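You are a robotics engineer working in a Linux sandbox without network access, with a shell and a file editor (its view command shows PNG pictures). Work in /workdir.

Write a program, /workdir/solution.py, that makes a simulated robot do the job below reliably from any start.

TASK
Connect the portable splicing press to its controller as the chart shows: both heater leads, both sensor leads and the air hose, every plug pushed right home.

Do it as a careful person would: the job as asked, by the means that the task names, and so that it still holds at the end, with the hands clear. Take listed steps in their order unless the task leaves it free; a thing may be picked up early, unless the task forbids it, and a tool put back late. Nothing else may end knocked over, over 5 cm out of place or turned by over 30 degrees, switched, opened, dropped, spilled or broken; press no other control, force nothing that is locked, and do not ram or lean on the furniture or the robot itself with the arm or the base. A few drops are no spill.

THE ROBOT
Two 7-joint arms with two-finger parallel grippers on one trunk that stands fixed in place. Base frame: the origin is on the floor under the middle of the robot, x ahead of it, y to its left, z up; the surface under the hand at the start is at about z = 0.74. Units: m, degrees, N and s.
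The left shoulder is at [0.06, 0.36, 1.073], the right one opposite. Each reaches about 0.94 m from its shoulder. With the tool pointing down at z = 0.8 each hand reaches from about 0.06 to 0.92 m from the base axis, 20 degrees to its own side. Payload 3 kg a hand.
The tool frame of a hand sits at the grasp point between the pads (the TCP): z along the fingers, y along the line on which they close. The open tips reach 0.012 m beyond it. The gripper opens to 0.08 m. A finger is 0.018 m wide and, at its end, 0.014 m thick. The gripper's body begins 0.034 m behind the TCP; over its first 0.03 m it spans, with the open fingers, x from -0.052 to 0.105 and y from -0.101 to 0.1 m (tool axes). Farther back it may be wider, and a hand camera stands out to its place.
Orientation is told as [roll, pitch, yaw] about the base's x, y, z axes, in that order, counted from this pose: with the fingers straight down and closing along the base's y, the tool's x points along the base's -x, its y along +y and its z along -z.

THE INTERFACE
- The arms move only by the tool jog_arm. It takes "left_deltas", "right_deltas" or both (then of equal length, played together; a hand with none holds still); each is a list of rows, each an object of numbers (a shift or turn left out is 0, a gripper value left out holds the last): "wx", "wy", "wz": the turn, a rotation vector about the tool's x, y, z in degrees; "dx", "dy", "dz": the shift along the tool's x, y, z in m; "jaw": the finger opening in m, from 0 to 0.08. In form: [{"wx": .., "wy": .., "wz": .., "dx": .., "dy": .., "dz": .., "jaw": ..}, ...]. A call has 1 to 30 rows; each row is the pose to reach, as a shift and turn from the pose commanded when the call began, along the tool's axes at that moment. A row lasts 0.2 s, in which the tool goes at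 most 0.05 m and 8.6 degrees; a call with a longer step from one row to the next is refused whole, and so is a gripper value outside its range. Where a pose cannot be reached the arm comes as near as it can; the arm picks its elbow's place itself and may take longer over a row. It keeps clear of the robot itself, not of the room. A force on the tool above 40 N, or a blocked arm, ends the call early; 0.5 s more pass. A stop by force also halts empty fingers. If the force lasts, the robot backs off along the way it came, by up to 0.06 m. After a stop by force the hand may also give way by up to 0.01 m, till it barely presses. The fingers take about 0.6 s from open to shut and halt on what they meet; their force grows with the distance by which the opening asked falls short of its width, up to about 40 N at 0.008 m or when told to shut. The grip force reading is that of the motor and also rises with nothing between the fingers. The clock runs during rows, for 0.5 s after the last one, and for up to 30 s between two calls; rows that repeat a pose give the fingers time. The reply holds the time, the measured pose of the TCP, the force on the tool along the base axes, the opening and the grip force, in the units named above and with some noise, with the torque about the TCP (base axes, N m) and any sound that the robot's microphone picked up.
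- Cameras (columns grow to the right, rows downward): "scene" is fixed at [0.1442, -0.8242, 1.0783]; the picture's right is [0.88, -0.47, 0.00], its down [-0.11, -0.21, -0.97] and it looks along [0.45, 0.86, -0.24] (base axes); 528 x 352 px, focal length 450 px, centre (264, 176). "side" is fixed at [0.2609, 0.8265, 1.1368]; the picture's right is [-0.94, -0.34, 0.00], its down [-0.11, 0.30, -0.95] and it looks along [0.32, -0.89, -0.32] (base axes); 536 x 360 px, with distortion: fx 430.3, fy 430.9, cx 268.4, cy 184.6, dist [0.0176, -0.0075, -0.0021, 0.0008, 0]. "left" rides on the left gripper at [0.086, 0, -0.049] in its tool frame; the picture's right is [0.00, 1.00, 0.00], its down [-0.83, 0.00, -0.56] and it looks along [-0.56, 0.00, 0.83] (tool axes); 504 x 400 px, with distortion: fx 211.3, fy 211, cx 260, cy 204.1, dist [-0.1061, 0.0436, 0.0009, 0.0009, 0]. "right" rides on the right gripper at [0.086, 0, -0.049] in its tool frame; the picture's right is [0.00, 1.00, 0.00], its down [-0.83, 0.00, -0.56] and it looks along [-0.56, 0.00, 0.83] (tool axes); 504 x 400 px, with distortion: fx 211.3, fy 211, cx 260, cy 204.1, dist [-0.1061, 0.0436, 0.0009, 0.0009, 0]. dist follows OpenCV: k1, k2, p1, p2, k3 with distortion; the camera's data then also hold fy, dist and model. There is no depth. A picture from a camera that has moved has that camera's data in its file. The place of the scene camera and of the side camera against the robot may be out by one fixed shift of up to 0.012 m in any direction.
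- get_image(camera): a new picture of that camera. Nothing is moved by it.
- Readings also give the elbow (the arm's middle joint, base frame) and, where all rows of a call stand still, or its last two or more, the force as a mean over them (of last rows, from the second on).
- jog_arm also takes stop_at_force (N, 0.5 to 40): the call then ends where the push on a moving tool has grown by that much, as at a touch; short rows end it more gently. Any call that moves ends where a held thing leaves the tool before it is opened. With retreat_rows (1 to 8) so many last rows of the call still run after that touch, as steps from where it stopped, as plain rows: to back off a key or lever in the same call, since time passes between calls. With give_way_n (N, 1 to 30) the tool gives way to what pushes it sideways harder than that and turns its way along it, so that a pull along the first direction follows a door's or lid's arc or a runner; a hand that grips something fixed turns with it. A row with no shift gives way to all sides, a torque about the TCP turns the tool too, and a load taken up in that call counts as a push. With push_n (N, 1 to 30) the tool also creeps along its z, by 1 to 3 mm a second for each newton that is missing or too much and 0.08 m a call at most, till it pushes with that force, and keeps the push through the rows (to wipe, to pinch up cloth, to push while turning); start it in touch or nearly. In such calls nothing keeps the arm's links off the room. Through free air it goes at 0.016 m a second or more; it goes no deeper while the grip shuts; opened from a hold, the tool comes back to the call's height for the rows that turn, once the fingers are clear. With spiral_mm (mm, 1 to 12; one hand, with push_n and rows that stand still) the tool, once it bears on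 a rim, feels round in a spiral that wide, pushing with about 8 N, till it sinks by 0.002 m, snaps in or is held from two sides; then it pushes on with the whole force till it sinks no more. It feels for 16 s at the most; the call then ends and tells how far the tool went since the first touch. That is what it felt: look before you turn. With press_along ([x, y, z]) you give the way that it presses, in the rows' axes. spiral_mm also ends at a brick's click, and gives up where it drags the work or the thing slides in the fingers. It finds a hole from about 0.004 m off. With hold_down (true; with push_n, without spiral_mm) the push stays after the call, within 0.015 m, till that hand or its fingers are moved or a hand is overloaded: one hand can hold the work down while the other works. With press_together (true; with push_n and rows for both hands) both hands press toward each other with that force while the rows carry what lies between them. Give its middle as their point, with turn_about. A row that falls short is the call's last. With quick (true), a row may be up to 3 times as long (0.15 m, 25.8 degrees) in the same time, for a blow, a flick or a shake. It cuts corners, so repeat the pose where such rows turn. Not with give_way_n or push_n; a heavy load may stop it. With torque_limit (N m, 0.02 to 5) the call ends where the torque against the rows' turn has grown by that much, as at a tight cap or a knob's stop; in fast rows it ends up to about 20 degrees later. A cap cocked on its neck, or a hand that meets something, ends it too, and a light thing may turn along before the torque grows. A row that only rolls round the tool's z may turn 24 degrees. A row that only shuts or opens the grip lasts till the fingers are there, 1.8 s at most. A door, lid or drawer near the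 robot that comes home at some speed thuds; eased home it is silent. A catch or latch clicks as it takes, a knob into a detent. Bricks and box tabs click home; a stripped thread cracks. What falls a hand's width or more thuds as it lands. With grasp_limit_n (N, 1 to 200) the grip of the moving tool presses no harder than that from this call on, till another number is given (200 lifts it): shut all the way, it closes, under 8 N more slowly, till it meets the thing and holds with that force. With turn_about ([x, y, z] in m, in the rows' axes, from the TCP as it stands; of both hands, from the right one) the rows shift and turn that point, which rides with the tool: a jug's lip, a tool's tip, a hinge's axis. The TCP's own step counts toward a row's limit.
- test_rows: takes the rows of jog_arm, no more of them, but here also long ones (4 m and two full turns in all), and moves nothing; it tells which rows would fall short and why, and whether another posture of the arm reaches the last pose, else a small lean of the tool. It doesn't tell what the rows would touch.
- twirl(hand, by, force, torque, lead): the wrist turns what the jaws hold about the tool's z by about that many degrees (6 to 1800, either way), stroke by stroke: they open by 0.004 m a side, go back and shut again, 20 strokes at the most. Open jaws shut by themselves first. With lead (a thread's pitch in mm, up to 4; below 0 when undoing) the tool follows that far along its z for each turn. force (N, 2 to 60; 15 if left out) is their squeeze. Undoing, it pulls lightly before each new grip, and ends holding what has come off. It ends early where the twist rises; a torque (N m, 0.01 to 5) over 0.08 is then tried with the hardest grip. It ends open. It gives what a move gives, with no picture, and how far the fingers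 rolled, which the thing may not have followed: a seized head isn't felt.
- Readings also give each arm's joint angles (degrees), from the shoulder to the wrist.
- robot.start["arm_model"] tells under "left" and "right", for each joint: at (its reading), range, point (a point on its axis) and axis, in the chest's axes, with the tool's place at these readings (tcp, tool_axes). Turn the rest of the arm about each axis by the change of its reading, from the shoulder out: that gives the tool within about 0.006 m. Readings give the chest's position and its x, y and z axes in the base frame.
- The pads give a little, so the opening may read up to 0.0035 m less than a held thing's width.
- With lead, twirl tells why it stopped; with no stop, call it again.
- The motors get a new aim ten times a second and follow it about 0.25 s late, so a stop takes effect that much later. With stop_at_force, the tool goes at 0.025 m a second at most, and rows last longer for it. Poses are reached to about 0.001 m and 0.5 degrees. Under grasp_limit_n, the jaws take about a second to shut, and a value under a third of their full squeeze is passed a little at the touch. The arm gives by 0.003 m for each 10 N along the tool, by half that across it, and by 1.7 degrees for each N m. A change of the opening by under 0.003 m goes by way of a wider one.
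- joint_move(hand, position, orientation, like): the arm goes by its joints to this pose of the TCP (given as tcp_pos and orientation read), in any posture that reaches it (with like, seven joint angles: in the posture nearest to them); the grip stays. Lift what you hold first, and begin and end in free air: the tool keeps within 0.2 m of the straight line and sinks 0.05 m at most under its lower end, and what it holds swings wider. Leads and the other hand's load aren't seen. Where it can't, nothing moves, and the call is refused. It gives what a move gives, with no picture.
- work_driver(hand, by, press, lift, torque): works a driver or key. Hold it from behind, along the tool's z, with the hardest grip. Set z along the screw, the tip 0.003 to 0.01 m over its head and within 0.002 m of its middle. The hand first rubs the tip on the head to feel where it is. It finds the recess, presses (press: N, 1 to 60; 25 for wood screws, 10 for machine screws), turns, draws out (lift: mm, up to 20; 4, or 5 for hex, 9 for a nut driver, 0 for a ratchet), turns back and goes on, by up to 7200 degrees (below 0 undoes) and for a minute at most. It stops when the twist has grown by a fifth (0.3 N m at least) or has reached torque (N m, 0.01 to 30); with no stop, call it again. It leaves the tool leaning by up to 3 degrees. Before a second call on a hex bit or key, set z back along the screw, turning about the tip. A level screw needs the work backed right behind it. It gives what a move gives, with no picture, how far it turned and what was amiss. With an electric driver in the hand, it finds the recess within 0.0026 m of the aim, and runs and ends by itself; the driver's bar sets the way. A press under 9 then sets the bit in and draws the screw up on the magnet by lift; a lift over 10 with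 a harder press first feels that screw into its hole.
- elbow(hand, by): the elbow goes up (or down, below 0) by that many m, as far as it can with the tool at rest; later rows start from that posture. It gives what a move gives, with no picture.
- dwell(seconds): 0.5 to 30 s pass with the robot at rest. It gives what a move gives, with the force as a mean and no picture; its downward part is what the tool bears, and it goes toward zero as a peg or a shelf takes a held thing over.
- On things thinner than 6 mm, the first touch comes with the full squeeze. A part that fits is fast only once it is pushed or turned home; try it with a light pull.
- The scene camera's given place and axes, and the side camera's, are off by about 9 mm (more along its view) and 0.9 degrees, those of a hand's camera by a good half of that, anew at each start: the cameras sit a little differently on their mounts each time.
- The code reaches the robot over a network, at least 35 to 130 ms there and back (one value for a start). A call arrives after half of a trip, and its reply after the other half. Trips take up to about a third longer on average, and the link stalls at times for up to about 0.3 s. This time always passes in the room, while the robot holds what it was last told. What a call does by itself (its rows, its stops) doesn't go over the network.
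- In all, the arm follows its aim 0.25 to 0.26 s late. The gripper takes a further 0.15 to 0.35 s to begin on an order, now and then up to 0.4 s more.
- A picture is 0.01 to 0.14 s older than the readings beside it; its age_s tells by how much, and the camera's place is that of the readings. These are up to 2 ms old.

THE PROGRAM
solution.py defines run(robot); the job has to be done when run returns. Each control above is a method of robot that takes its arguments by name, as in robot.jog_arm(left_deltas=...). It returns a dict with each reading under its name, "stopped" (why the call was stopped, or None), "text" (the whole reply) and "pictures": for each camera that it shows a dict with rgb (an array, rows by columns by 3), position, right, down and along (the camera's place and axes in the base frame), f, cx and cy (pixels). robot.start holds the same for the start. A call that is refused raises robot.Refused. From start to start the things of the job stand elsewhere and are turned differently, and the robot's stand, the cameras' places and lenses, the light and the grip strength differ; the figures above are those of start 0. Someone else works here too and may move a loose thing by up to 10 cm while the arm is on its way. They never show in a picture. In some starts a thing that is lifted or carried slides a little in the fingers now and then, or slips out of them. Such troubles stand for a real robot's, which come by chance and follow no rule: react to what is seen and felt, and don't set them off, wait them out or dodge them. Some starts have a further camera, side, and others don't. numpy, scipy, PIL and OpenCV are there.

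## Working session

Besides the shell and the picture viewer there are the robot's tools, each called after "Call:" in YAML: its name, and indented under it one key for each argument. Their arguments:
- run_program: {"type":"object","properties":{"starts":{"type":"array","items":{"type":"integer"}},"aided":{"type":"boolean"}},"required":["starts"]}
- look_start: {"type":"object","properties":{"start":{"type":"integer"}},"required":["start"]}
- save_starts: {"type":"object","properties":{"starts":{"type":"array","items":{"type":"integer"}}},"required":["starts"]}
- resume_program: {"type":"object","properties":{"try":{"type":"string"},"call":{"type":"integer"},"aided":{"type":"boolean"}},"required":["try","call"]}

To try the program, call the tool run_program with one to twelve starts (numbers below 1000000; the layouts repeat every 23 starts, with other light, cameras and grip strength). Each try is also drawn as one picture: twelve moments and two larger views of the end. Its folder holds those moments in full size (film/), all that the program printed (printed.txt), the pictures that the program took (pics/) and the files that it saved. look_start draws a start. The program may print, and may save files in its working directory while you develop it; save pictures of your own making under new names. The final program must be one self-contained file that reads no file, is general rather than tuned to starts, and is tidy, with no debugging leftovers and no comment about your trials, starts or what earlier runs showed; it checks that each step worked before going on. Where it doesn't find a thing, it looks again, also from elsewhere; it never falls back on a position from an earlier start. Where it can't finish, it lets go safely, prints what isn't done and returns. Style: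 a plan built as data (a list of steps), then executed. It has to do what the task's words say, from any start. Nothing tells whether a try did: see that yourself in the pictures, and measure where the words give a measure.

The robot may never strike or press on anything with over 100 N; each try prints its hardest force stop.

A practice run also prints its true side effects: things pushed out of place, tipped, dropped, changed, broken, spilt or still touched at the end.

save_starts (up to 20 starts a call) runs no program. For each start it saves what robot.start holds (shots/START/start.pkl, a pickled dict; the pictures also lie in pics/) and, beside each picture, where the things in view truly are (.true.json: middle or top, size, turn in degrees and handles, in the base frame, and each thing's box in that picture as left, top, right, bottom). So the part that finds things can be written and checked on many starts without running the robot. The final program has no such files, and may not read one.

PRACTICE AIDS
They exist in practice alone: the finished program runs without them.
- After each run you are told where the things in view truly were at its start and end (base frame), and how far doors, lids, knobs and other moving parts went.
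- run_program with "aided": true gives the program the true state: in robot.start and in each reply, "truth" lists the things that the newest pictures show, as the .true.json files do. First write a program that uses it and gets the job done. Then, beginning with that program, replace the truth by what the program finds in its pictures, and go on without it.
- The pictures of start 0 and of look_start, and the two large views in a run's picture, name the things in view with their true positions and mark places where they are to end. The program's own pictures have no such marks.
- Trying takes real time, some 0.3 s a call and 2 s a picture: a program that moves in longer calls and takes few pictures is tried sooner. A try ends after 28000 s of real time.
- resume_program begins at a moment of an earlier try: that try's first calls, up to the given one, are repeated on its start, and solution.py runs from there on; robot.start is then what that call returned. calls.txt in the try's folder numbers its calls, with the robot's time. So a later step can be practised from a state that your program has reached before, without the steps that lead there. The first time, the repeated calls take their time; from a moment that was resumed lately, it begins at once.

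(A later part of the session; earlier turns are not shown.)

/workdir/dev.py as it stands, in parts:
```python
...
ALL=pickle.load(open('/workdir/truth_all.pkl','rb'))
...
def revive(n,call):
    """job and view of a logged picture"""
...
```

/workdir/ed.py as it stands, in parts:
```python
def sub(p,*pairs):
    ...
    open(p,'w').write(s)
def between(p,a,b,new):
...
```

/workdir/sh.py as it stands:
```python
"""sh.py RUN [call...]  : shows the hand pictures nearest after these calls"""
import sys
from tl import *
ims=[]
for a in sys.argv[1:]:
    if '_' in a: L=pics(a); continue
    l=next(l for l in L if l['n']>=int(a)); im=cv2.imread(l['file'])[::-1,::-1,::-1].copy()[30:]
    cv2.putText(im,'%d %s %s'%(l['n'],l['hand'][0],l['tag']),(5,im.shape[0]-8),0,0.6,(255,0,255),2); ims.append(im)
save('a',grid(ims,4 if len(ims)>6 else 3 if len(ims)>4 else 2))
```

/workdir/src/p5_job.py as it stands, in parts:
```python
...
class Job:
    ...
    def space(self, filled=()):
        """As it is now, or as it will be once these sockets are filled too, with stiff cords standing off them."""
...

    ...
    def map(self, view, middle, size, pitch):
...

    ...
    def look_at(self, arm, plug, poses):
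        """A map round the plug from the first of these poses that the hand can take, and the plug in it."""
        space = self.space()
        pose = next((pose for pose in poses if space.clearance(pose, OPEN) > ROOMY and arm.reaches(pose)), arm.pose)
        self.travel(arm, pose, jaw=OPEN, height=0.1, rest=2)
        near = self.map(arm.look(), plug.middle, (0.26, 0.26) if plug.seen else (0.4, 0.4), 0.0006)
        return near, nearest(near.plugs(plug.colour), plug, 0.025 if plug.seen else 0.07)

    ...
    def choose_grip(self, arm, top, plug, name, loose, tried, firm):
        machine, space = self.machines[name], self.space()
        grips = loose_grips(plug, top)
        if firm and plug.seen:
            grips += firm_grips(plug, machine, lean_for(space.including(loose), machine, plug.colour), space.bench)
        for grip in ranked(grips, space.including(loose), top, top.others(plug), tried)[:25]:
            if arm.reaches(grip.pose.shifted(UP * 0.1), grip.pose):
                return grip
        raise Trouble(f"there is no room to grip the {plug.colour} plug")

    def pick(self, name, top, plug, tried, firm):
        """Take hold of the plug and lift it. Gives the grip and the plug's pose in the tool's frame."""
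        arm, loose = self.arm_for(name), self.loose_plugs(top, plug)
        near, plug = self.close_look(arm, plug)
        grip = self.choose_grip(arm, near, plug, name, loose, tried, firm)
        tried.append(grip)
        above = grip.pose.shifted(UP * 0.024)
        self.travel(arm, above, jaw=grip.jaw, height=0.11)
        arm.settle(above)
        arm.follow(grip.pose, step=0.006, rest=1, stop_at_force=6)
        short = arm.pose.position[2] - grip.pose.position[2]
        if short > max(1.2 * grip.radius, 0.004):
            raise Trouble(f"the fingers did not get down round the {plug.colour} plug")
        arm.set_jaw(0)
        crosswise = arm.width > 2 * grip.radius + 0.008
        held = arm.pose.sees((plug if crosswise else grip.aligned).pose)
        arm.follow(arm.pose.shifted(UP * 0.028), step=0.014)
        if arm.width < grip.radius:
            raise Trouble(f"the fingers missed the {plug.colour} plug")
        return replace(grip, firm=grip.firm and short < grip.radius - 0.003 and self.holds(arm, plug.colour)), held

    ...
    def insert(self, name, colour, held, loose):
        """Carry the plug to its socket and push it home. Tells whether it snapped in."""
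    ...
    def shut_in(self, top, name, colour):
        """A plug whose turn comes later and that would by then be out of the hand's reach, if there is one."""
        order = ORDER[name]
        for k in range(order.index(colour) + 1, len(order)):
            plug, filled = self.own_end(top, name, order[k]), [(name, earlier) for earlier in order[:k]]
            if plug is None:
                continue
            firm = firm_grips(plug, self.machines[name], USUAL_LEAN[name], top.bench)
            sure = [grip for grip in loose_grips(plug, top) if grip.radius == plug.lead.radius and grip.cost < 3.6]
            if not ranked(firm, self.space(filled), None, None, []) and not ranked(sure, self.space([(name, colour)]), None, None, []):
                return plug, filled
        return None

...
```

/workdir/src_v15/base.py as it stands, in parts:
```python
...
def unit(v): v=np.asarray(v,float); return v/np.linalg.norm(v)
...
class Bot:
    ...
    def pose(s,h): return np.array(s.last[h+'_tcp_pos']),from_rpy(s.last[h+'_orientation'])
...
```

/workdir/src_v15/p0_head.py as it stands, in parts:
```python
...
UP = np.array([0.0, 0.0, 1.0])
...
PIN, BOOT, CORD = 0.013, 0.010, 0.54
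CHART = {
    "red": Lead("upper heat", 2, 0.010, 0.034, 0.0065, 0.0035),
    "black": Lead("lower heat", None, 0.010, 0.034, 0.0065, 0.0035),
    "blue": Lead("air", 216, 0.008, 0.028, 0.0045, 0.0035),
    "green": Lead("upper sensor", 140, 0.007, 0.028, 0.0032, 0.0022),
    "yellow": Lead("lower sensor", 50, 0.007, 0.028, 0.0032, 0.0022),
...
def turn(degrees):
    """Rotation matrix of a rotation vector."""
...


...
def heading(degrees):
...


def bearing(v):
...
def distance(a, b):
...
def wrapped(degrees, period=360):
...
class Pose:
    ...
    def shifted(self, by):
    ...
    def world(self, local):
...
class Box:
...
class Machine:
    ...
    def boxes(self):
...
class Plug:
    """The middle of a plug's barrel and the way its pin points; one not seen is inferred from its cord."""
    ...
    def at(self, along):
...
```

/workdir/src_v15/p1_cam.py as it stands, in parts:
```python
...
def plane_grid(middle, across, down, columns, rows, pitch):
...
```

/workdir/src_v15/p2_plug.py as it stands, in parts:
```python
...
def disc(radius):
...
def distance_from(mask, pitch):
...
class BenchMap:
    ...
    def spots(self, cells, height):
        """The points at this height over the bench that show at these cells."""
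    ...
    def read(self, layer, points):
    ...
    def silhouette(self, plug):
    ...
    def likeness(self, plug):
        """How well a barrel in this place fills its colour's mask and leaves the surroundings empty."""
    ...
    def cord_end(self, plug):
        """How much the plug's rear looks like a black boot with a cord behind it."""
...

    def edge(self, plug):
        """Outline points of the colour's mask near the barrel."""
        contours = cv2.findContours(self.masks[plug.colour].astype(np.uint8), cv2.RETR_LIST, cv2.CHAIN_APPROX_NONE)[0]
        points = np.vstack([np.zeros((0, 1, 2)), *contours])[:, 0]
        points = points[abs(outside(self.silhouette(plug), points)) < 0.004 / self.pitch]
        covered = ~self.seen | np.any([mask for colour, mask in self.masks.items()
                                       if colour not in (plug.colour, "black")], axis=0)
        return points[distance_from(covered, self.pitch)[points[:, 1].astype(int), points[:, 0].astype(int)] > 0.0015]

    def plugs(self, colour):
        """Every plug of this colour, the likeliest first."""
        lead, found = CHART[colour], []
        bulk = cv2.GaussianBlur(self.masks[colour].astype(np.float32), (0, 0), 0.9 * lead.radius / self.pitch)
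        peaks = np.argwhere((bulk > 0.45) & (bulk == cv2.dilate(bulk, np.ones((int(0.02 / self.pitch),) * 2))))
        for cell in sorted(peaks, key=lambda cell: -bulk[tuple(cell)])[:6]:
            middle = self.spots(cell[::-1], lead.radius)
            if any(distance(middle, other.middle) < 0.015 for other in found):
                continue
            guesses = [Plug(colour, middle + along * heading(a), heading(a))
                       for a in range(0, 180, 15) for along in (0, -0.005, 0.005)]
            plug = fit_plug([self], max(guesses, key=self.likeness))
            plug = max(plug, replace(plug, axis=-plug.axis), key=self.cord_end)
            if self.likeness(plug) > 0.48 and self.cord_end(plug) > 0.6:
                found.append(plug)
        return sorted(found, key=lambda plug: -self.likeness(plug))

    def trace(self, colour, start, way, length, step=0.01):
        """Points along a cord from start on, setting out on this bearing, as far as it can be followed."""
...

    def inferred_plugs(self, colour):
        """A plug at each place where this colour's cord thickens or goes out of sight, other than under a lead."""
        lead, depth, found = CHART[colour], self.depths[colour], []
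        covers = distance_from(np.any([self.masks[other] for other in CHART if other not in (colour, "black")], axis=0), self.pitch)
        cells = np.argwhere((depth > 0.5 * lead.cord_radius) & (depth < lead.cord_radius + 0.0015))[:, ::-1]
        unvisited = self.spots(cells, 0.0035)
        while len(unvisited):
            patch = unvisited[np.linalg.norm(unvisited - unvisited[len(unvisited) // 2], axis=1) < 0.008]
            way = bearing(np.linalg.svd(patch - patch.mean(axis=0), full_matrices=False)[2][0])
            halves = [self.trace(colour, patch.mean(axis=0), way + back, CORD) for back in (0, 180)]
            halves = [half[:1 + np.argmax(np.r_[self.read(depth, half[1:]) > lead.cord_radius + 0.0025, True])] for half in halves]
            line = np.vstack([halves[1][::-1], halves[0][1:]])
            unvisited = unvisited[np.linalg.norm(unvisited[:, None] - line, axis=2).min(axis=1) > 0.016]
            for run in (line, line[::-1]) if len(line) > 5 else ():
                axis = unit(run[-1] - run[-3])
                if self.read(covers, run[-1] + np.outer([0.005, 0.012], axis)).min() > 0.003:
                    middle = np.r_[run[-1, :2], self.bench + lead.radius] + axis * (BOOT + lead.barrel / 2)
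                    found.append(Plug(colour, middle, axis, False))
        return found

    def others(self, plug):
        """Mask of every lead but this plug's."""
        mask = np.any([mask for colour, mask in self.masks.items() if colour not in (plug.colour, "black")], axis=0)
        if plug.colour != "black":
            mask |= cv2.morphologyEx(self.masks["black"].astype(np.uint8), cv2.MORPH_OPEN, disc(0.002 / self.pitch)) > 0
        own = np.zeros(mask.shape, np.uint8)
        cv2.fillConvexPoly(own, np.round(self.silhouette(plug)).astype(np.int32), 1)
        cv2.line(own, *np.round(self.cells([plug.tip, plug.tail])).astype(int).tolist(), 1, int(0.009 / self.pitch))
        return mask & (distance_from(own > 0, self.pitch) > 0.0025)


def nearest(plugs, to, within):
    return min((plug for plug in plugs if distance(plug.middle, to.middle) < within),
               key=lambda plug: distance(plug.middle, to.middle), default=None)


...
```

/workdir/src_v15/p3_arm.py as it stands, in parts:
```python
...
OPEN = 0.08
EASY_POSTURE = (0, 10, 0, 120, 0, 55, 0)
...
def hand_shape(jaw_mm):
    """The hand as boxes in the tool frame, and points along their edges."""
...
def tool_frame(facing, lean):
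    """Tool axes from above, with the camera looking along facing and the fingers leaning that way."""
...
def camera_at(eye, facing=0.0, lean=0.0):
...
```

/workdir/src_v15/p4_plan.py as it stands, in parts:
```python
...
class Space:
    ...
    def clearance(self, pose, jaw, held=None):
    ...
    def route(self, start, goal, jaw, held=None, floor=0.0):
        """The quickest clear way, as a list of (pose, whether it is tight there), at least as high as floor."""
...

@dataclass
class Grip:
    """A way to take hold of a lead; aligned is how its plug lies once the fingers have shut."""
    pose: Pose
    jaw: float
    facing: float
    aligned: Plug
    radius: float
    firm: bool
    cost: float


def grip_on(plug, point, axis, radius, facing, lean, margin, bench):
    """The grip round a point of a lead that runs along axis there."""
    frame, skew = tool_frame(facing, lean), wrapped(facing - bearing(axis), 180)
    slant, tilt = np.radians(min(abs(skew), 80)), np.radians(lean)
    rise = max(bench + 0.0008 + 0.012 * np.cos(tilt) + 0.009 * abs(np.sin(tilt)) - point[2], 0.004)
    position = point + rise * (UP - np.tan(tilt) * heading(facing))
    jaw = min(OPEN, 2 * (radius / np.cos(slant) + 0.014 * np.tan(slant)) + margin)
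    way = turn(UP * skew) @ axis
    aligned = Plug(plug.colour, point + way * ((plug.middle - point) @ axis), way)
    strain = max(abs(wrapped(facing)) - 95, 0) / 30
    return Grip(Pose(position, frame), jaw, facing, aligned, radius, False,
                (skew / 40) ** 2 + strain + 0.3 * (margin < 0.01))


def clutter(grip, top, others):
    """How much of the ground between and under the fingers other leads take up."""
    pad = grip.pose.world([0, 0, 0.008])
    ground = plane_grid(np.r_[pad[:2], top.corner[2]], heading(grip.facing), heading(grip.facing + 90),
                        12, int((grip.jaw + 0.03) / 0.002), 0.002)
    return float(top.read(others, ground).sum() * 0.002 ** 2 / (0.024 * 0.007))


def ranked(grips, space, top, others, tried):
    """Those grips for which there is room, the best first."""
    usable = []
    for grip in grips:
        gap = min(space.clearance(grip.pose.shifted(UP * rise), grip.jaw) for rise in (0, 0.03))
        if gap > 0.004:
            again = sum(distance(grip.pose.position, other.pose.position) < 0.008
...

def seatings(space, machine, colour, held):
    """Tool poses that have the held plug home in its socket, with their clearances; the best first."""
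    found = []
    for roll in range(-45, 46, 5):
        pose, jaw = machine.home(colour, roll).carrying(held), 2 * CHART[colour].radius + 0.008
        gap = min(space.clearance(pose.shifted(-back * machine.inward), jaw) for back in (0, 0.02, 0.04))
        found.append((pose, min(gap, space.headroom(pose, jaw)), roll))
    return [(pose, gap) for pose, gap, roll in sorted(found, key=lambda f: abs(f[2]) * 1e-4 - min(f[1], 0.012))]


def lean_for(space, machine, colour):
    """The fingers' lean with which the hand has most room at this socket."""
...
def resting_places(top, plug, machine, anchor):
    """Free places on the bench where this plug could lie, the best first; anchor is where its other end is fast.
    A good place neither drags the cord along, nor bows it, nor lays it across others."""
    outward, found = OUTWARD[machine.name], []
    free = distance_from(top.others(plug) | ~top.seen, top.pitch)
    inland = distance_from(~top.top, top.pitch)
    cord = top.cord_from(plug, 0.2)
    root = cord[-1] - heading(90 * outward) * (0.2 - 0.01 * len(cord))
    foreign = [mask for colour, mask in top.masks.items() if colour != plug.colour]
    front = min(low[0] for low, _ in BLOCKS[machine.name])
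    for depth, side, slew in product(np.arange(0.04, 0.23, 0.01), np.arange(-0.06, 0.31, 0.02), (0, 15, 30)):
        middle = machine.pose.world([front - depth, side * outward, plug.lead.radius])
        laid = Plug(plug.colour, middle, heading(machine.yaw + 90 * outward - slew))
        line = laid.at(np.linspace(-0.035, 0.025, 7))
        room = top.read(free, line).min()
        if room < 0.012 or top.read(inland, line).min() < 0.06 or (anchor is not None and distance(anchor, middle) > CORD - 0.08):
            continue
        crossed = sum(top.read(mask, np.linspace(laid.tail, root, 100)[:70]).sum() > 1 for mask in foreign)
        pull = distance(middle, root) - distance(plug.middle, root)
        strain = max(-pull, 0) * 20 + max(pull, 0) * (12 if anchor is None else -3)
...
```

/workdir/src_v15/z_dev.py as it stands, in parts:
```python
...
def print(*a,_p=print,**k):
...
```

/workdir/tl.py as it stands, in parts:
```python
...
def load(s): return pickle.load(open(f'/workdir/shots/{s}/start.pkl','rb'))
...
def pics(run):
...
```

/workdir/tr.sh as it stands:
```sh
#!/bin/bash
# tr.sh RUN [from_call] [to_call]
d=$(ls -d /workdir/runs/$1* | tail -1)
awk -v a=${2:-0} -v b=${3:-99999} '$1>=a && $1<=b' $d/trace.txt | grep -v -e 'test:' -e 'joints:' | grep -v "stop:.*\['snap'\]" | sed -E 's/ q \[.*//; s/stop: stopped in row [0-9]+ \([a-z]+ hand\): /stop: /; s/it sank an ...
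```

View /workdir/v/a.png

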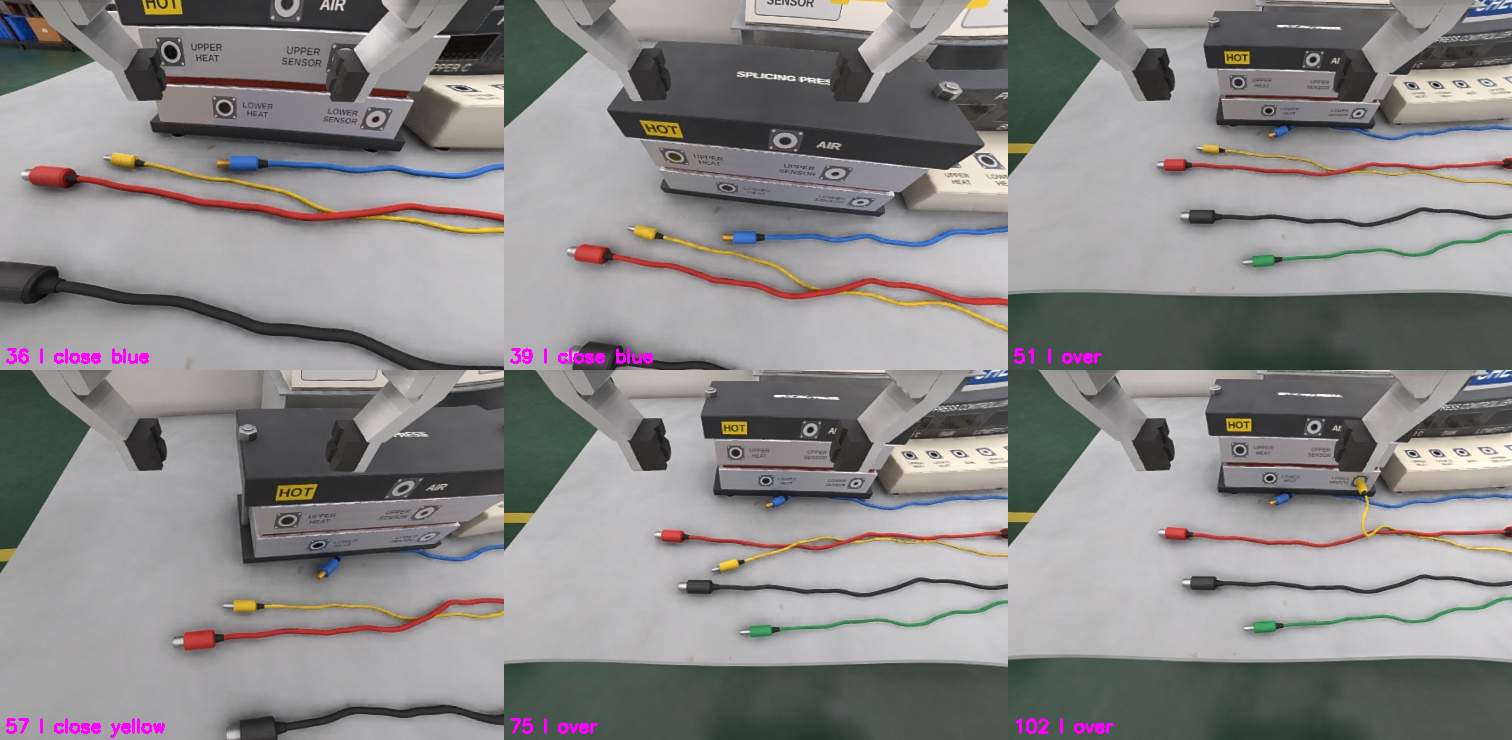

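```bash
cd /workdir; python - <<'E'
from ed import *
# --- perception
between('p2_plug.py','    def others(self, plug):','def nearest(','''    def others(self, plug):
        """How high the other leads' cords stand over the bench, cell by cell."""
        own = np.zeros(self.seen.shape, np.uint8)
        cv2.fillConvexPoly(own, np.round(self.silhouette(plug)).astype(np.int32), 1)
        cv2.line(own, *np.round(self.cells([plug.tip, plug.middle])).astype(int).tolist(), 1, int(0.011 / self.pitch))
        masks = {colour: mask & (own == 0) for colour, mask in self.masks.items()}
        cv2.line(own, *np.round(self.cells([plug.middle, plug.tail])).astype(int).tolist(), 1, int(0.009 / self.pitch))
        solid = cv2.morphologyEx(self.masks["black"].astype(np.uint8), cv2.MORPH_OPEN, disc(0.002 / self.pitch)) > 0
        masks["black"] = solid & (distance_from(own > 0, self.pitch) > 0.0025)
        return np.max([mask * 2 * CHART[colour].cord_radius for colour, mask in masks.items() if colour != plug.colour], axis=0)


''')
sub('p2_plug.py','''            if self.likeness(plug) > 0.48 and self.cord_end(plug) > 0.6:''','''            if self.likeness(plug) > 0.48 and self.cord_end(plug) > 0.6 and not self.runs_on(plug):''',
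'''    def edge(self, plug):''','''    def runs_on(self, plug):
        """Whether the barrel's colour goes on past the pin, as a dark seam in the bench does."""
        ahead = plane_grid(plug.tip + 0.012 * plug.axis, plug.axis, np.cross(UP, plug.axis), 8, 5, 0.003)
        return self.read(self.masks[plug.colour], ahead).mean() > 0.7

    def edge(self, plug):''')
between('p2_plug.py','    def inferred_plugs(self, colour):','    def others(','''    def cords(self, colour):
        """The stretches of this colour's cord that are in view, each as points a centimetre apart."""
        lead, depth = CHART[colour], self.depths[colour]
        cells = np.argwhere((depth > 0.5 * lead.cord_radius) & (depth < lead.cord_radius + 0.0015))[:, ::-1]
        unvisited, lines = self.spots(cells, 0.0035), []
        while len(unvisited):
            patch = unvisited[np.linalg.norm(unvisited - unvisited[len(unvisited) // 2], axis=1) < 0.008]
            way = bearing(np.linalg.svd(patch - patch.mean(axis=0), full_matrices=False)[2][0])
            halves = [self.trace(colour, patch.mean(axis=0), way + back, CORD) for back in (0, 180)]
            halves = [half[:1 + np.argmax(np.r_[self.read(depth, half[1:]) > lead.cord_radius + 0.0025, True])] for half in halves]
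            lines.append(np.vstack([halves[1][::-1], halves[0][1:]]))
            unvisited = unvisited[np.linalg.norm(unvisited[:, None] - lines[-1], axis=2).min(axis=1) > 0.016]
        return [line for line in lines if len(line) > 5]

    def inferred_plugs(self, colour):
        """A plug at each place where this colour's cord thickens or goes out of sight, other than under a lead."""
        lead, found = CHART[colour], []
        covers = distance_from(np.any([self.masks[other] for other in CHART if other not in (colour, "black")], axis=0), self.pitch)
        for line, way in product(self.cords(colour), (1, -1)):
            before, _, end = line[::way][-3:]
            axis = unit(end - before)
            if self.read(covers, end + np.outer([0.005, 0.012], axis)).min() > 0.003:
                middle = np.r_[end[:2], self.bench + lead.radius] + axis * (BOOT + lead.barrel / 2)
                found.append(Plug(colour, middle, axis, False))
        return found

''')
# --- grips
between('p4_plan.py','@dataclass\nclass Grip:','def seatings(','''@dataclass
class Grip:
    """A way to take hold of a lead; tips is the fingertips' height over the bench, radius that of the part
    between them, and aligned is how the plug lies once the fingers have shut."""
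    pose: Pose
    jaw: float
    facing: float
    tips: float
    aligned: Plug
    radius: float
    firm: bool
    cost: float

    @property
    def on_cord(self):
        return self.radius < self.aligned.lead.radius


def grip_on(plug, point, axis, radius, facing, lean, margin, bite, bench):
    """The grip round a point of a lead that runs along axis there, with the fingertips this bite under the point."""
    frame, skew = tool_frame(facing, lean), wrapped(facing - bearing(axis), 180)
    slant, tilt = np.radians(min(abs(skew), 80)), np.radians(lean)
    tips = max(point[2] - bite - bench, 0.0008)
    rise = bench + tips + 0.012 * np.cos(tilt) + 0.009 * abs(np.sin(tilt)) - point[2]
    position = point + rise * UP - min(rise, 0.007) * np.tan(tilt) * heading(facing)
    jaw = min(OPEN, 2 * (radius / np.cos(slant) + 0.014 * np.tan(slant)) + margin)
    way = turn(UP * skew) @ axis
    aligned = Plug(plug.colour, point + way * ((plug.middle - point) @ axis), way)
    strain = max(abs(wrapped(facing)) - 95, 0) / 30
    return Grip(Pose(position, frame), jaw, facing, tips, aligned, radius, False,
                (skew / 40) ** 2 + strain + 0.3 * (margin < 0.01))


def clutter(grip, top, others):
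    """The risk, from 0 to about 1.5, that the fingers land on another lead or pinch it too."""
    ground = plane_grid(np.r_[grip.pose.position[:2], top.corner[2]], heading(grip.facing), heading(grip.facing + 90),
                        26, int((grip.jaw + 0.029) / 0.001), 0.001)
    heights = top.read(others, ground)
    area = np.clip((heights[heights > 0] - grip.tips) / 0.003 + 0.1, 0.04, 1).sum()
    return float(min(area / 50, 1) + area / 600)


def ranked(grips, space, top, others, tried):
    """Those grips for which there is room, the best first."""
    usable = []
    for grip in grips:
        gap = min(space.clearance(grip.pose.shifted(UP * rise), grip.jaw) for rise in (0, 0.03))
        if gap > 0.004:
            again = sum(distance(grip.pose.position, other.pose.position) < 0.03 and abs(grip.tips - other.tips) < 0.001
                        and abs(wrapped(grip.facing - other.facing)) < 20 for other in tried)
            risk = (7 if grip.firm else 3) * clutter(grip, top, others) if top else 0
            cost = grip.cost + max(0.015 - gap, 0) * 60 + 1.5 * again + risk + (0 if grip.firm else 0.6 * len(tried))
            usable.append(replace(grip, cost=cost))
    return sorted(usable, key=lambda grip: grip.cost)


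def firm_grips(plug, machine, lean, bench, skews=(0, -10, 10, -20, 20, -30, 30)):
    """Grips with which this plug can go into the machine."""
    lean += np.sign(lean) * min(np.degrees(np.arcsin(plug.axis[2])), 0)
    if machine.name == "press":
        point, facing = plug.at(plug.lead.barrel / 2 - 0.0085 - 0.44 * plug.lead.barrel), bearing(plug.axis)
    else:
        point, facing = plug.at(plug.lead.barrel / 2 - 0.016), bearing(-plug.axis)
    return [replace(grip_on(plug, point, plug.axis, plug.lead.radius, facing + skew, lean, margin, 0.0054, bench), firm=True)
            for skew in skews for margin in (0.013, 0.008)]


def loose_grips(plug, top, cords=()):
    """Grips on the barrel or on these stretches of cord that are good enough to move the plug elsewhere.
    A shallow grip stays above cords that lie beside the barrel; a slant of about 65 degrees would let it slip."""
    lead, places = plug.lead, []
    if plug.seen:
        places += [(plug.middle, plug.axis, lead.radius, (0, 15, 30, 42, 52, 78, 90), lead.radius - 0.0015, 2.0),
                   (plug.middle, plug.axis, lead.radius, (0, 15, 30), 0.0027, 2.4)]
    for line in cords:
        for before, point, after in zip(line[:-2:2], line[1:-1:2], line[2::2]):
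            way = unit(after - before)
            if distance(point, plug.tail) > 0.015:
                places.append((np.r_[point[:2], top.bench + lead.cord_radius], way * np.sign(way @ (plug.middle - point)),
                               lead.cord_radius, (0, 20, 40), lead.cord_radius, 3 + 15 * distance(point, plug.tail)))
    grips = []
    for point, axis, radius, skews, bite, cost in places:
        facings = {round(wrapped(bearing(axis) + skew * way + back)) for skew in skews for way in (1, -1) for back in (0, 180)}
        for facing, lean in product(sorted(facings), (0, 30, -30)):
            if -95 <= facing <= 120:
                grip = grip_on(plug, point, axis, radius, facing, lean, 0.011, bite, top.bench)
                grips.append(replace(grip, cost=cost + 0.8 * grip.cost + abs(lean) / 100))
    return grips


''')
sub('p4_plan.py','free = distance_from(top.others(plug) | ~top.seen, top.pitch)','free = distance_from((top.others(plug) > 0) | ~top.seen, top.pitch)')
sub('p5_job.py','grips = loose_grips(plug, top)\n','grips = loose_grips(plug, top, top.cords(plug.colour))\n',
'(0.26, 0.26) if plug.seen else (0.4, 0.4), 0.0006','(0.3, 0.3) if plug.seen else (0.4, 0.4), 0.0006',
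'short < grip.radius - 0.003 and','short < 0.0022 and',
'if grip.radius == plug.lead.radius and grip.cost < 3.6]','if grip.cost < 3.6]')
E
cat > t_grip.py <<'E'
"""t_grip.py RUN : re-plan every logged grip with the present code"""
from dev import *
import re
for run in sorted(glob.glob('runs/%s*'%sys.argv[1])):
    r=os.path.basename(run); P=tl.pics(r); out=[]
    for line in open(run+'/trace.txt'):
        m=re.match(r'\s*(\d+)\s+\S+\s+grip (\w+) \[(\S+), (\S+)\] (-?\d+)',line)
        if not m or 'UNSEEN' in line or ' firm ' not in line: continue
        l=[p for p in P if p['n']<=int(m[1]) and p['tag'].startswith('close')][-1]
        j,v,_=revive(r,l['n']); name='press' if l['hand']=='left' else 'controller'
        mid=np.array([float(m[3]),float(m[4]),.75]); top=j.map(v,mid,(0.3,0.3),0.0006)
        p=nearest(top.plugs(m[2]),Plug(m[2],mid,heading(0)),0.02)
        if p is None: out.append('%s:%s LOST'%(m[1],m[2][:3])); continue
        sp=j.space(); M=j.machines[name]; o=top.others(p)
        F=ranked(firm_grips(p,M,lean_for(sp,M,p.colour),sp.bench),sp,top,o,[])
        if F and clutter(F[0],top,o)>0.12:
            Lg=ranked(loose_grips(p,top,top.cords(p.colour)),sp,top,o,[])
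            out.append('%s:%s F%.1f(%.1f)'%(m[1],m[2][:3],F[0].cost,clutter(F[0],top,o))+(' %s%.1f/t%.0f'%('C' if Lg[0].on_cord else 'L',Lg[0].cost,Lg[0].tips*1e3) if Lg else ''))
    print(r[9:],'; '.join(out),flush=True)
E
time python t_grip.py 015
```

```text
23 264:red F10.1(1.4) L3.4/t7; 452:bla LOST; 486:bla LOST; 507:bla LOST
24 38:yel F8.3(1.1) C3.3/t1; 145:blu F9.6(1.2) L2.7/t2; 238:red F9.0(1.3) L2.9/t7
25 424:blu F8.4(1.0) L3.8/t5
28 38:yel F8.3(1.2) C4.8/t1; 139:blu F8.4(1.2) C3.7/t1; 194:red F9.8(1.3) L3.4/t7; 223:bla F1.5(0.2) L3.1/t7
32 
35 140:blu F8.7(1.2) L2.4/t2; 398:gre F9.3(1.2) L4.2/t4
41 77:yel F4.0(0.4) L2.0/t2; 98:yel F4.4(0.6) L2.1/t2; 195:blu F9.5(1.4) L6.0/t2; 408:red F10.8(1.5) L4.1/t7
42 38:yel F3.6(0.5) L3.1/t4; 214:red F10.2(1.3) L3.4/t7
45 
49 118:yel F9.1(1.2) L2.1/t2; 265:red F8.6(1.2) L2.8/t7
61 106:yel F4.8(0.7) C3.3/t1; 129:yel F8.9(1.3) L5.1/t2; 152:yel F8.9(1.3) L5.0/t2; 171:yel F8.7(1.2) L5.6/t2; 349:bla F9.5(1.3) L3.2/t7; 454:red F8.3(1.1) L3.1/t7
62 
real	1m1.557s
user	1m1.573s
sys	0m0.677s
```

```bash
cd /workdir; ./tr.sh 015_start62 20 120 | cut -c1-140; python sh.py 015_start62 24 27 34 40 62 66 015_start49 25 28 50; python - <<'E'
from dev import *
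for k in (3,15,16):
    m,p=ALL[k]; print(k,{n:(x.origin.round(3),round(x.yaw)) for n,x in m.items()} if isinstance(m,dict) else m)
E
```

```text
22 STEP 2 calibrate
22 STEP 3 free_leads
27 caught controller blue
39 grip blue [0.79,-0.407] -78 r8.0 face -75 skew 3 lean 0 jaw 28 cost 2.0 [(90,0)]
46 picked firm=False w 14.5 [-13.6,0.8,4.6]
56 stop: touch [] [0.8402,-0.0499,0.8643] [-1.4,0.5,-0.7]
57 stop: the force on the tool passed its limit at 40 N (the readings are from after the [] [0.8604,-0.0513,0.8634] [0.2,-0.1,-1.3]
57 tipped [0.0,-0.0,-1.0] [0.028,-0.002,-0.0]
67 stop: None ['thud'] [0.6295,-0.2418,0.981] [0.4,0.9,0.6]
68 MOVED controller [16.1,6.7,0.0] -6.9
68 caught controller blue
77 grip blue [0.532,-0.328] -147 PITCH -7 z1 r8.0 face 30 skew -3 lean 0 jaw 29 cost 2.0 [(83,1)]
84 picked firm=False w 14.5 [13.8,-0.3,5.3]
97 TROUBLE tip_back the controller's display is out of reach
101 caught controller blue
110 grip blue [0.531,-0.327] -145 PITCH -7 z1 r8.0 face 45 skew 10 lean 0 jaw 32 cost 2.1 [(84,1)]
117 picked firm=False w 14.4 [14.5,-0.3,5.8]Traceback (most recent call last):
  File "<stdin>", line 3, in <module>
AttributeError: 'tuple' object has no attribute 'origin'
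```

View /workdir/v/a.png

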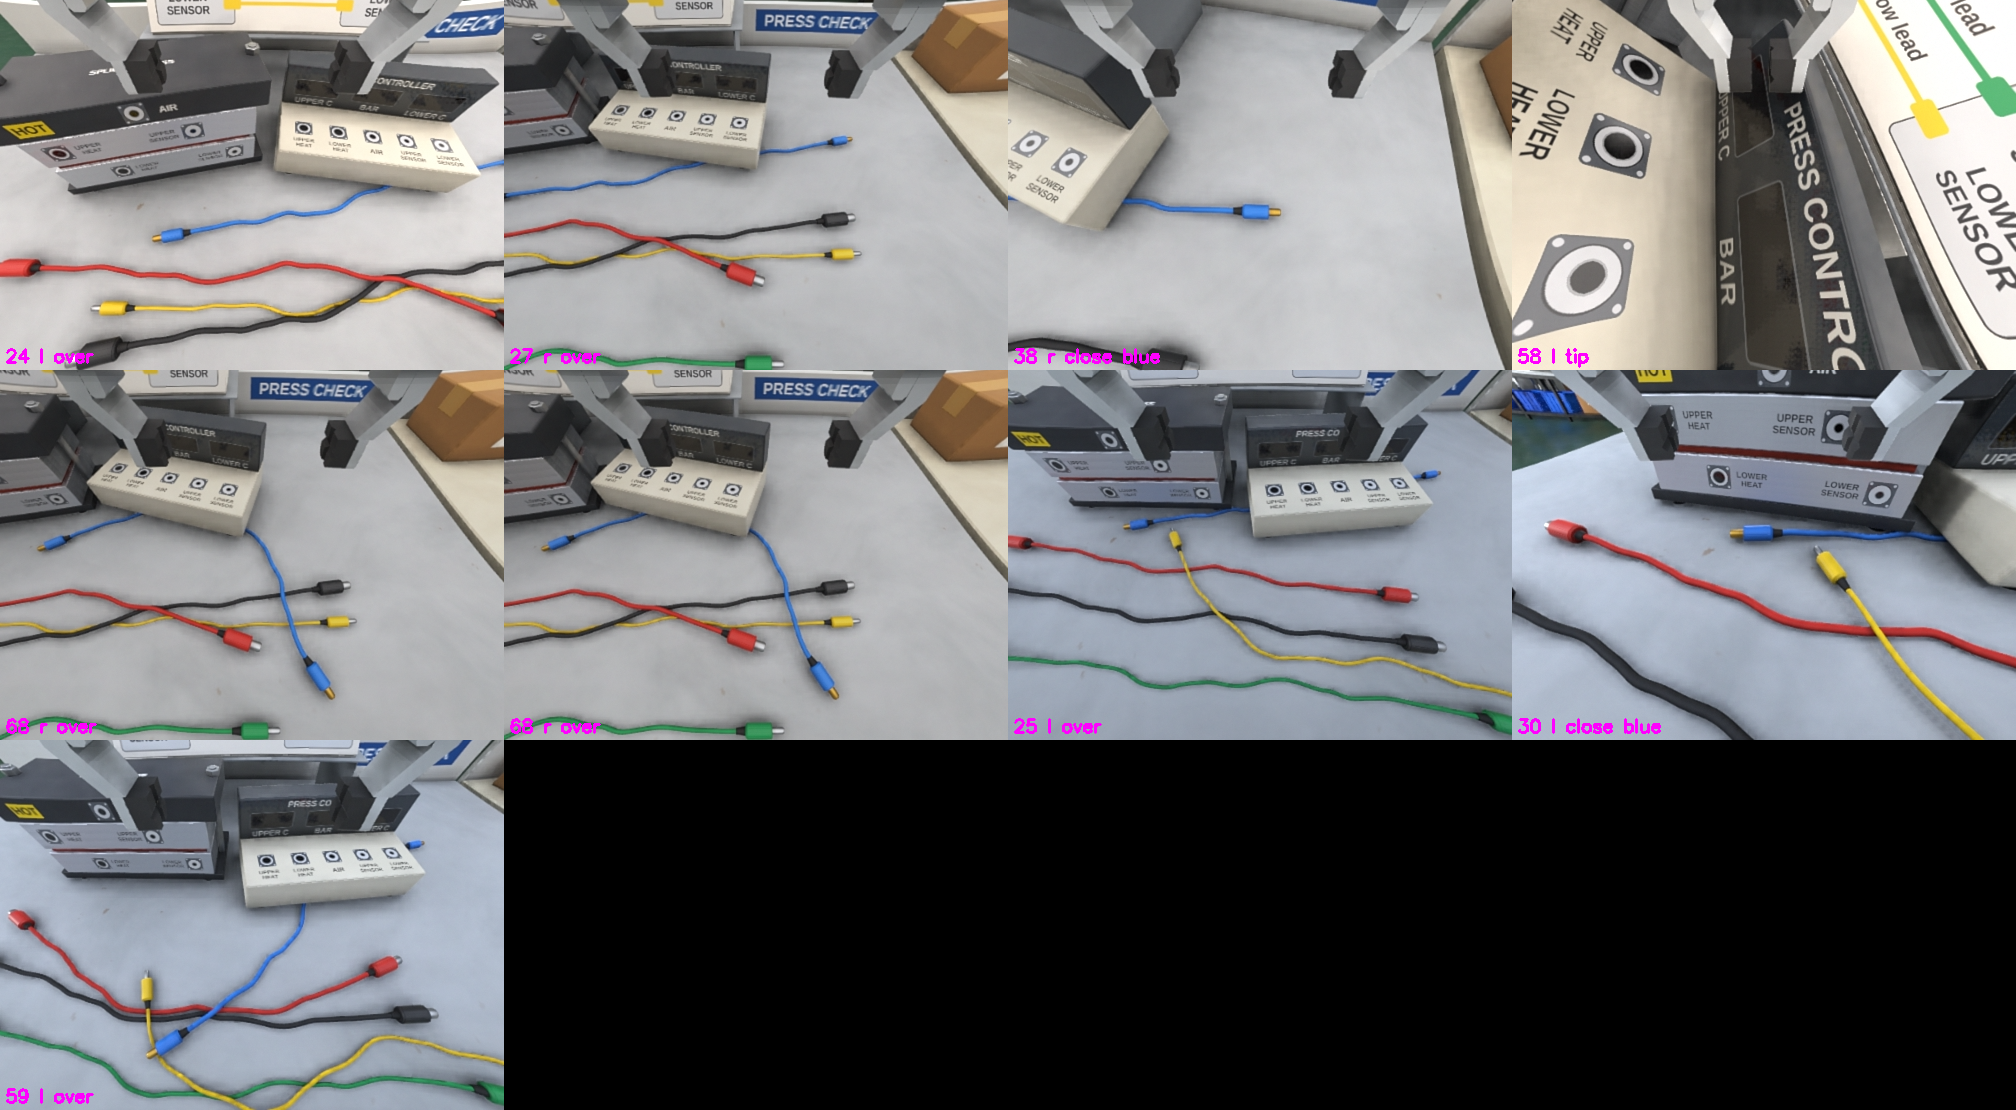

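```bash
cd /workdir; sed -n 1,60p src/base.py | cut -c1-170; cat ikt.py | head -20 | cut -c1-170; python - <<'E'
from dev import *
l=[l for l in tl.pics('015_start62') if l['tag']=='tip'][0]; print(l['read']['left_joint angles'],l['machines'])
E
```

```text
import time, pickle
import numpy as np, cv2
from scipy.spatial.transform import Rotation as Rot
R0=np.diag([-1.,1.,-1.])
def rv(v): return Rot.from_rotvec(np.asarray(v,float),degrees=True).as_matrix()
def vr(R): return Rot.from_matrix(R).as_rotvec(degrees=True)
def from_rpy(o): return Rot.from_euler('xyz',o,degrees=True).as_matrix()@R0
def to_rpy(R): return Rot.from_matrix(R@R0).as_euler('xyz',degrees=True)
def unit(v): v=np.asarray(v,float); return v/np.linalg.norm(v)
def frame(z,x):
    z=unit(z); x=unit(np.asarray(x,float)-np.dot(x,z)*z); return np.column_stack([x,np.cross(z,x),z])
class Kin:
    def __init__(s,start,side):
        m=start['arm_model'][side]; o=np.array(start['chest position'])
        s.at=np.array(m['at']); s.lo,s.hi=np.array(m['range']).T
        s.pt=np.array(m['point'])+o; s.ax=np.array([unit(a) for a in m['axis']])
        s.p=np.array(m['tcp'])+o; s.R=Rot.from_matrix(np.array(m['tool_axes']).T).as_matrix()
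    def fk(s,q):
        Rs=Rot.from_rotvec(s.ax*np.radians(np.asarray(q)-s.at)[:,None]).as_matrix()
        R=np.eye(3); t=np.zeros(3); P=np.empty((7,3)); A=np.empty((7,3))
        for i in range(7):
            P[i]=R@s.pt[i]+t; A[i]=R@s.ax[i]
            t=t+R@(s.pt[i]-Rs[i]@s.pt[i]); R=R@Rs[i]
        return R@s.p+t,R@s.R,P,A
    def ik(s,p,R,q,margin=3,it=100,center=0.0):
        q=np.array(q,float); mid=(s.lo+s.hi)/2; half=(s.hi-s.lo)/2
        for k in range(it):
            a,B,P,A=s.fk(q)
            e=np.r_[p-a,0.3*np.radians(vr(R@B.T))]
            if np.linalg.norm(e)<2e-4 and (center==0 or k>it*0.7): break
            J=np.vstack([np.cross(A,a-P).T,0.3*A.T])
            u=(q-mid)/half
            w=np.ones(7)
            for _ in range(2):
                Jw=J*w; Ji=Jw.T@np.linalg.inv(Jw@Jw.T+1e-4*np.eye(6))
                dq=w*(Ji@e)
                if center and k<it*0.7: dq+=w*((np.eye(7)-Ji@Jw)@(-center*u**7))
                n=q+np.degrees(dq); w=np.where((n>s.hi-margin)&(dq>0)&(q>s.hi-margin-1)|(n<s.lo+margin)&(dq<0)&(q<s.lo+margin+1),0,w)
            dq=np.degrees(dq); dq*=min(1,15/max(1e-9,abs(dq).max()))
            q=np.clip(q+dq,s.lo+margin,s.hi-margin)
        return q,np.linalg.norm(e)
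class Bot:
    def __init__(s,robot):
        s.r=robot; s.last=robot.start; s.n=0; s.log=[]
        s.kin={h:Kin(robot.start,h) for h in('left','right')} if 'arm_model' in robot.start else None
    def pose(s,h): return np.array(s.last[h+'_tcp_pos']),from_rpy(s.last[h+'_orientation'])
    def q(s,h): return np.array(s.last[h+'_joint angles'])
    def call(s,name,**k):
        t=time.time(); r=getattr(s.r,name)(**k)
        if 'left_tcp_pos' in r: s.last=r
        s.dt=time.time()-t
        return r
    def say(s,tag,h):
        r=s.last
        print(tag,'t',r['time'],'dt %.1f'%s.dt,r[h+'_tcp_pos'],r[h+'_orientation'],'F',r[h+'_ft_force'],'w',r[h+'_gripper_width'],'q',r[h+'_joint angles'],'stop',r['stopp
    def rows(s,h,p,R,jaw=None,step=0.045,turn=8):
        a,A=s.pose(h); d=A.T@(np.asarray(p)-a); w=vr(A.T@R)
        n=int(max(1,np.ceil(np.linalg.norm(d)/step),np.ceil(np.linalg.norm(w)/turn)))
        out=[]
        for i in range(1,n+1):
import sys; sys.path.insert(0,'src')
from base import *
from tl import load
d=load(0); K={h:Kin(d,h) for h in('left','right')}
def grasp(pin,up,th,side):
    pin=unit(pin); up=unit(up); t=np.radians(th)
    z=pin*np.sin(t)-up*np.cos(t); return frame(z,side*(pin*np.cos(t)+up*np.sin(t)))
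def best(h,p,R):
    k=K[h]; out=[]
    for q7 in(-160,-70,16,100):
        q0=k.at.copy(); q0[6]=q7
        q,e=k.ik(np.array(p),R,q0,center=0.3,it=120)
        m=np.minimum(q-k.lo,k.hi-q).min()
        if e<1e-3: out.append((m,q,k.fk(q)[2][3]))
    if not out: return 'none'
    m,q,el=max(out,key=lambda o:o[0]); return 'm%3d %s elbow %s'%(m,np.round(q).astype(int),el.round(2))
for name,h,ps,pin,up in [('pickL','left',[(0.4,0.3,.752),(0.6,0.1,.752),(0.75,0.45,.752)],(0,1,0),(0,0,1)),
   ('pickR','right',[(0.4,-0.3,.752),(0.6,-0.1,.752),(0.8,-0.4,.752)],(0,-1,0),(0,0,1)),
   ('press','left',[(0.61,0.05,.785),(0.61,0.3,.785),(0.79,0.0,.785),(0.79,0.35,.845)],(1,0,0),(0,0,1)),
   ('ctrl','right',[(0.66,0.06,.82),(0.66,-0.3,.82),(0.84,0.0,.82),(0.84,-0.3,.82)],(0,0,-1),(1,0,0))]:
[39.5, 75.0, -20.4, 50.6, 35.5, 9.8, 76.6] {'controller': ([0.7947204343888625, -0.12379993738253911, 0.7396796858562825], -9.170820286056005), 'press': ([0.7583037433477413, 0.18401521585756297, 0.7396796858562825], 12.106329902129174)}
```

```bash
cd /workdir; cat > t_tip.py <<'E'
from dev import *
sys.path.insert(0,'src'); import base
K={h:base.Kin(tl.load(0),h) for h in('left','right')}
def track(h,poses,q):
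    worst=0
    for p in poses:
        q,e=K[h].ik(p.position,p.frame,q,it=12,center=0.1); worst=max(worst,e)
    return q,worst
j,v,l=revive('015_start62',24); C=j.machines['controller']; sp=j.space()
print(C.origin,C.yaw)
piv=C.pose.world([0.077,0,0]); Rt=turn(heading(C.yaw+90)*15)
tipped=[Box(Pose(piv+Rt@(b.pose.position-piv),Rt@b.pose.frame),b.low,b.high) for b in C.boxes()]
for slew,lean,roll in((0,35,0),(15,44,0),(15,55,-165),(15,55,165),(20,60,-170),(20,60,170),(15,50,-170),(15,50,170),(20,70,170),(20,70,-170)):
    F=tool_frame(C.yaw-slew,lean)@turn([0,0,roll]); out=[]
    for side in(0.04,0.08,0.11):
        r=Pose(C.pose.world([0.025,side,0.124]),F); end=r.shifted(heading(C.yaw)*0.044)
        st=camera_at(C.pose.world([-0.23,0.157,0.29])); q,e=K['left'].ik(st.position,st.frame,EASY_POSTURE,center=0.3)
        way=[p for p,_ in sp.route(st,r,0,None,0.94)]+[end]
        q,e=track('left',way,q)
        pts=end.world(hand_shape(0)[1]); body=pts[hand_shape(0)[1][:,2]<-0.03]
        out.append('e%.0f c%.0f t%.0f q7 %.0f q6 %.0f'%(e*1e3,sp.clearance(r,0)*1e3,min(b.gap(body).min() for b in tipped)*1e3,q[6],q[5]))
    print(slew,lean,roll,' | '.join(out))
E
python t_tip.py
```

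```text
[ 0.7947 -0.1238  0.7397] -9.170820286056005
0 35 0 e29 c14 t15 q7 30 q6 44 | e17 c-14 t15 q7 28 q6 36 | e6 c-17 t15 q7 27 q6 34
15 44 0 e17 c7 t-3 q7 10 q6 24 | e0 c-14 t-3 q7 11 q6 23 | e0 c-22 t1 q7 10 q6 16
15 55 -165 e56 c9 t20 q7 116 q6 6 | e37 c-4 t20 q7 116 q6 13 | e12 c-13 t20 q7 116 q6 12
15 55 165 e71 c-0 t21 q7 116 q6 -3 | e58 c-25 t21 q7 116 q6 -1 | e50 c-41 t21 q7 116 q6 1
20 60 -170 e24 c-1 t15 q7 116 q6 7 | e8 c-11 t15 q7 116 q6 9 | e0 c-20 t15 q7 113 q6 4
20 60 170 e40 c-5 t15 q7 116 q6 3 | e21 c-28 t17 q7 116 q6 3 | e10 c-44 t17 q7 116 q6 4
15 50 -170 e101 c9 t23 q7 116 q6 9 | e69 c-7 t26 q7 116 q6 10 | e55 c-16 t26 q7 116 q6 17
15 50 170 e108 c1 t22 q7 116 q6 2 | e96 c-23 t27 q7 116 q6 5 | e84 c-40 t27 q7 116 q6 6
20 70 170 e54 c-5 t8 q7 116 q6 13 | e35 c-27 t8 q7 116 q6 10 | e2 c-47 t8 q7 114 q6 8
20 70 -170 e26 c-10 t6 q7 116 q6 1 | e13 c-20 t6 q7 97 q6 6 | e1 c-25 t6 q7 94 q6 8
```

```bash
cd /workdir; python - <<'E'
s=open('t_tip.py').read(); i=s.index('for slew,lean,roll in')
open('t_tip.py','w').write(s[:i]+'''
for slew,lean,roll in [(s,l,r) for s in(10,20,30) for l in(50,60) for r in(-180,-165,-150)]:
    F=tool_frame(C.yaw-slew,lean)@turn([0,0,roll]); out=[]
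    for side in(0.0,0.03,0.06):
        r=Pose(C.pose.world([0.025,side,0.124]),F); end=r.shifted(heading(C.yaw)*0.044)
        q,e=K['left'].ik(end.position,end.frame,[20,50,0,60,0,30,-170],center=0.1)
        pts=end.world(hand_shape(0)[1]); body=pts[hand_shape(0)[1][:,2]<-0.03]
        out.append('e%.0f c%.0f t%.0f q4 %.0f q7 %.0f'%(e*1e3,sp.clearance(r,0)*1e3,min(b.gap(body).min() for b in tipped)*1e3,q[3],q[6]))
    print(slew,lean,roll,' | '.join(out))
''')
E
python t_tip.py
```

```text
[ 0.7947 -0.1238  0.7397] -9.170820286056005
10 50 -180 e24 c11 t28 q4 17 q7 -155 | e14 c11 t28 q4 20 q7 -158 | e2 c-9 t28 q4 29 q7 -161
10 50 -165 e24 c9 t25 q4 17 q7 -170 | e14 c9 t25 q4 20 q7 -173 | e2 c7 t25 q4 29 q7 -176
10 50 -150 e24 c8 t6 q4 17 q7 -185 | e14 c8 t6 q4 19 q7 -188 | e2 c8 t6 q4 29 q7 -191
10 60 -180 e23 c11 t17 q4 37 q7 -144 | e15 c11 t17 q4 31 q7 -148 | e2 c-10 t17 q4 27 q7 -152
10 60 -165 e23 c10 t15 q4 17 q7 -159 | e15 c10 t15 q4 31 q7 -163 | e2 c-2 t15 q4 27 q7 -167
10 60 -150 e27 c9 t-3 q4 25 q7 -174 | e16 c9 t-3 q4 30 q7 -178 | e2 c9 t-3 q4 27 q7 -182
20 50 -180 e23 c9 t15 q4 18 q7 -175 | e14 c3 t15 q4 21 q7 -178 | e2 c-8 t27 q4 27 q7 -182
20 50 -165 e24 c8 t18 q4 18 q7 -190 | e14 c8 t18 q4 22 q7 -193 | e2 c7 t21 q4 27 q7 -197
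20 50 -150 e24 c8 t4 q4 19 q7 -205 | e17 c8 t4 q4 22 q7 -206 | e2 c8 t4 q4 27 q7 -206
20 60 -180 e31 c9 t14 q4 29 q7 -172 | e15 c-1 t14 q4 32 q7 -177 | e3 c-16 t17 q4 24 q7 -183
20 60 -165 e29 c9 t14 q4 29 q7 -187 | e15 c9 t14 q4 32 q7 -192 | e3 c-2 t14 q4 24 q7 -198
20 60 -150 e29 c9 t-6 q4 29 q7 -202 | e16 c9 t-6 q4 33 q7 -204 | e3 c9 t-6 q4 24 q7 -205
30 50 -180 e24 c8 t1 q4 18 q7 -196 | e15 c4 t1 q4 22 q7 -199 | e3 c-7 t14 q4 30 q7 -202
30 50 -165 e33 c8 t13 q4 20 q7 -206 | e26 c8 t13 q4 24 q7 -206 | e3 c8 t13 q4 27 q7 -206
30 50 -150 e26 c8 t3 q4 26 q7 -205 | e17 c8 t3 q4 30 q7 -206 | e10 c8 t3 q4 34 q7 -206
30 60 -180 e28 c7 t-1 q4 29 q7 -203 | e16 c-5 t-1 q4 32 q7 -205 | e2 c-17 t13 q4 27 q7 -206
30 60 -165 e54 c8 t9 q4 30 q7 -200 | e59 c8 t9 q4 33 q7 -205 | e4 c0 t10 q4 28 q7 -206
30 60 -150 e109 c9 t-6 q4 37 q7 -205 | e17 c9 t-6 q4 29 q7 -206 | e10 c6 t-6 q4 34 q7 -206
```

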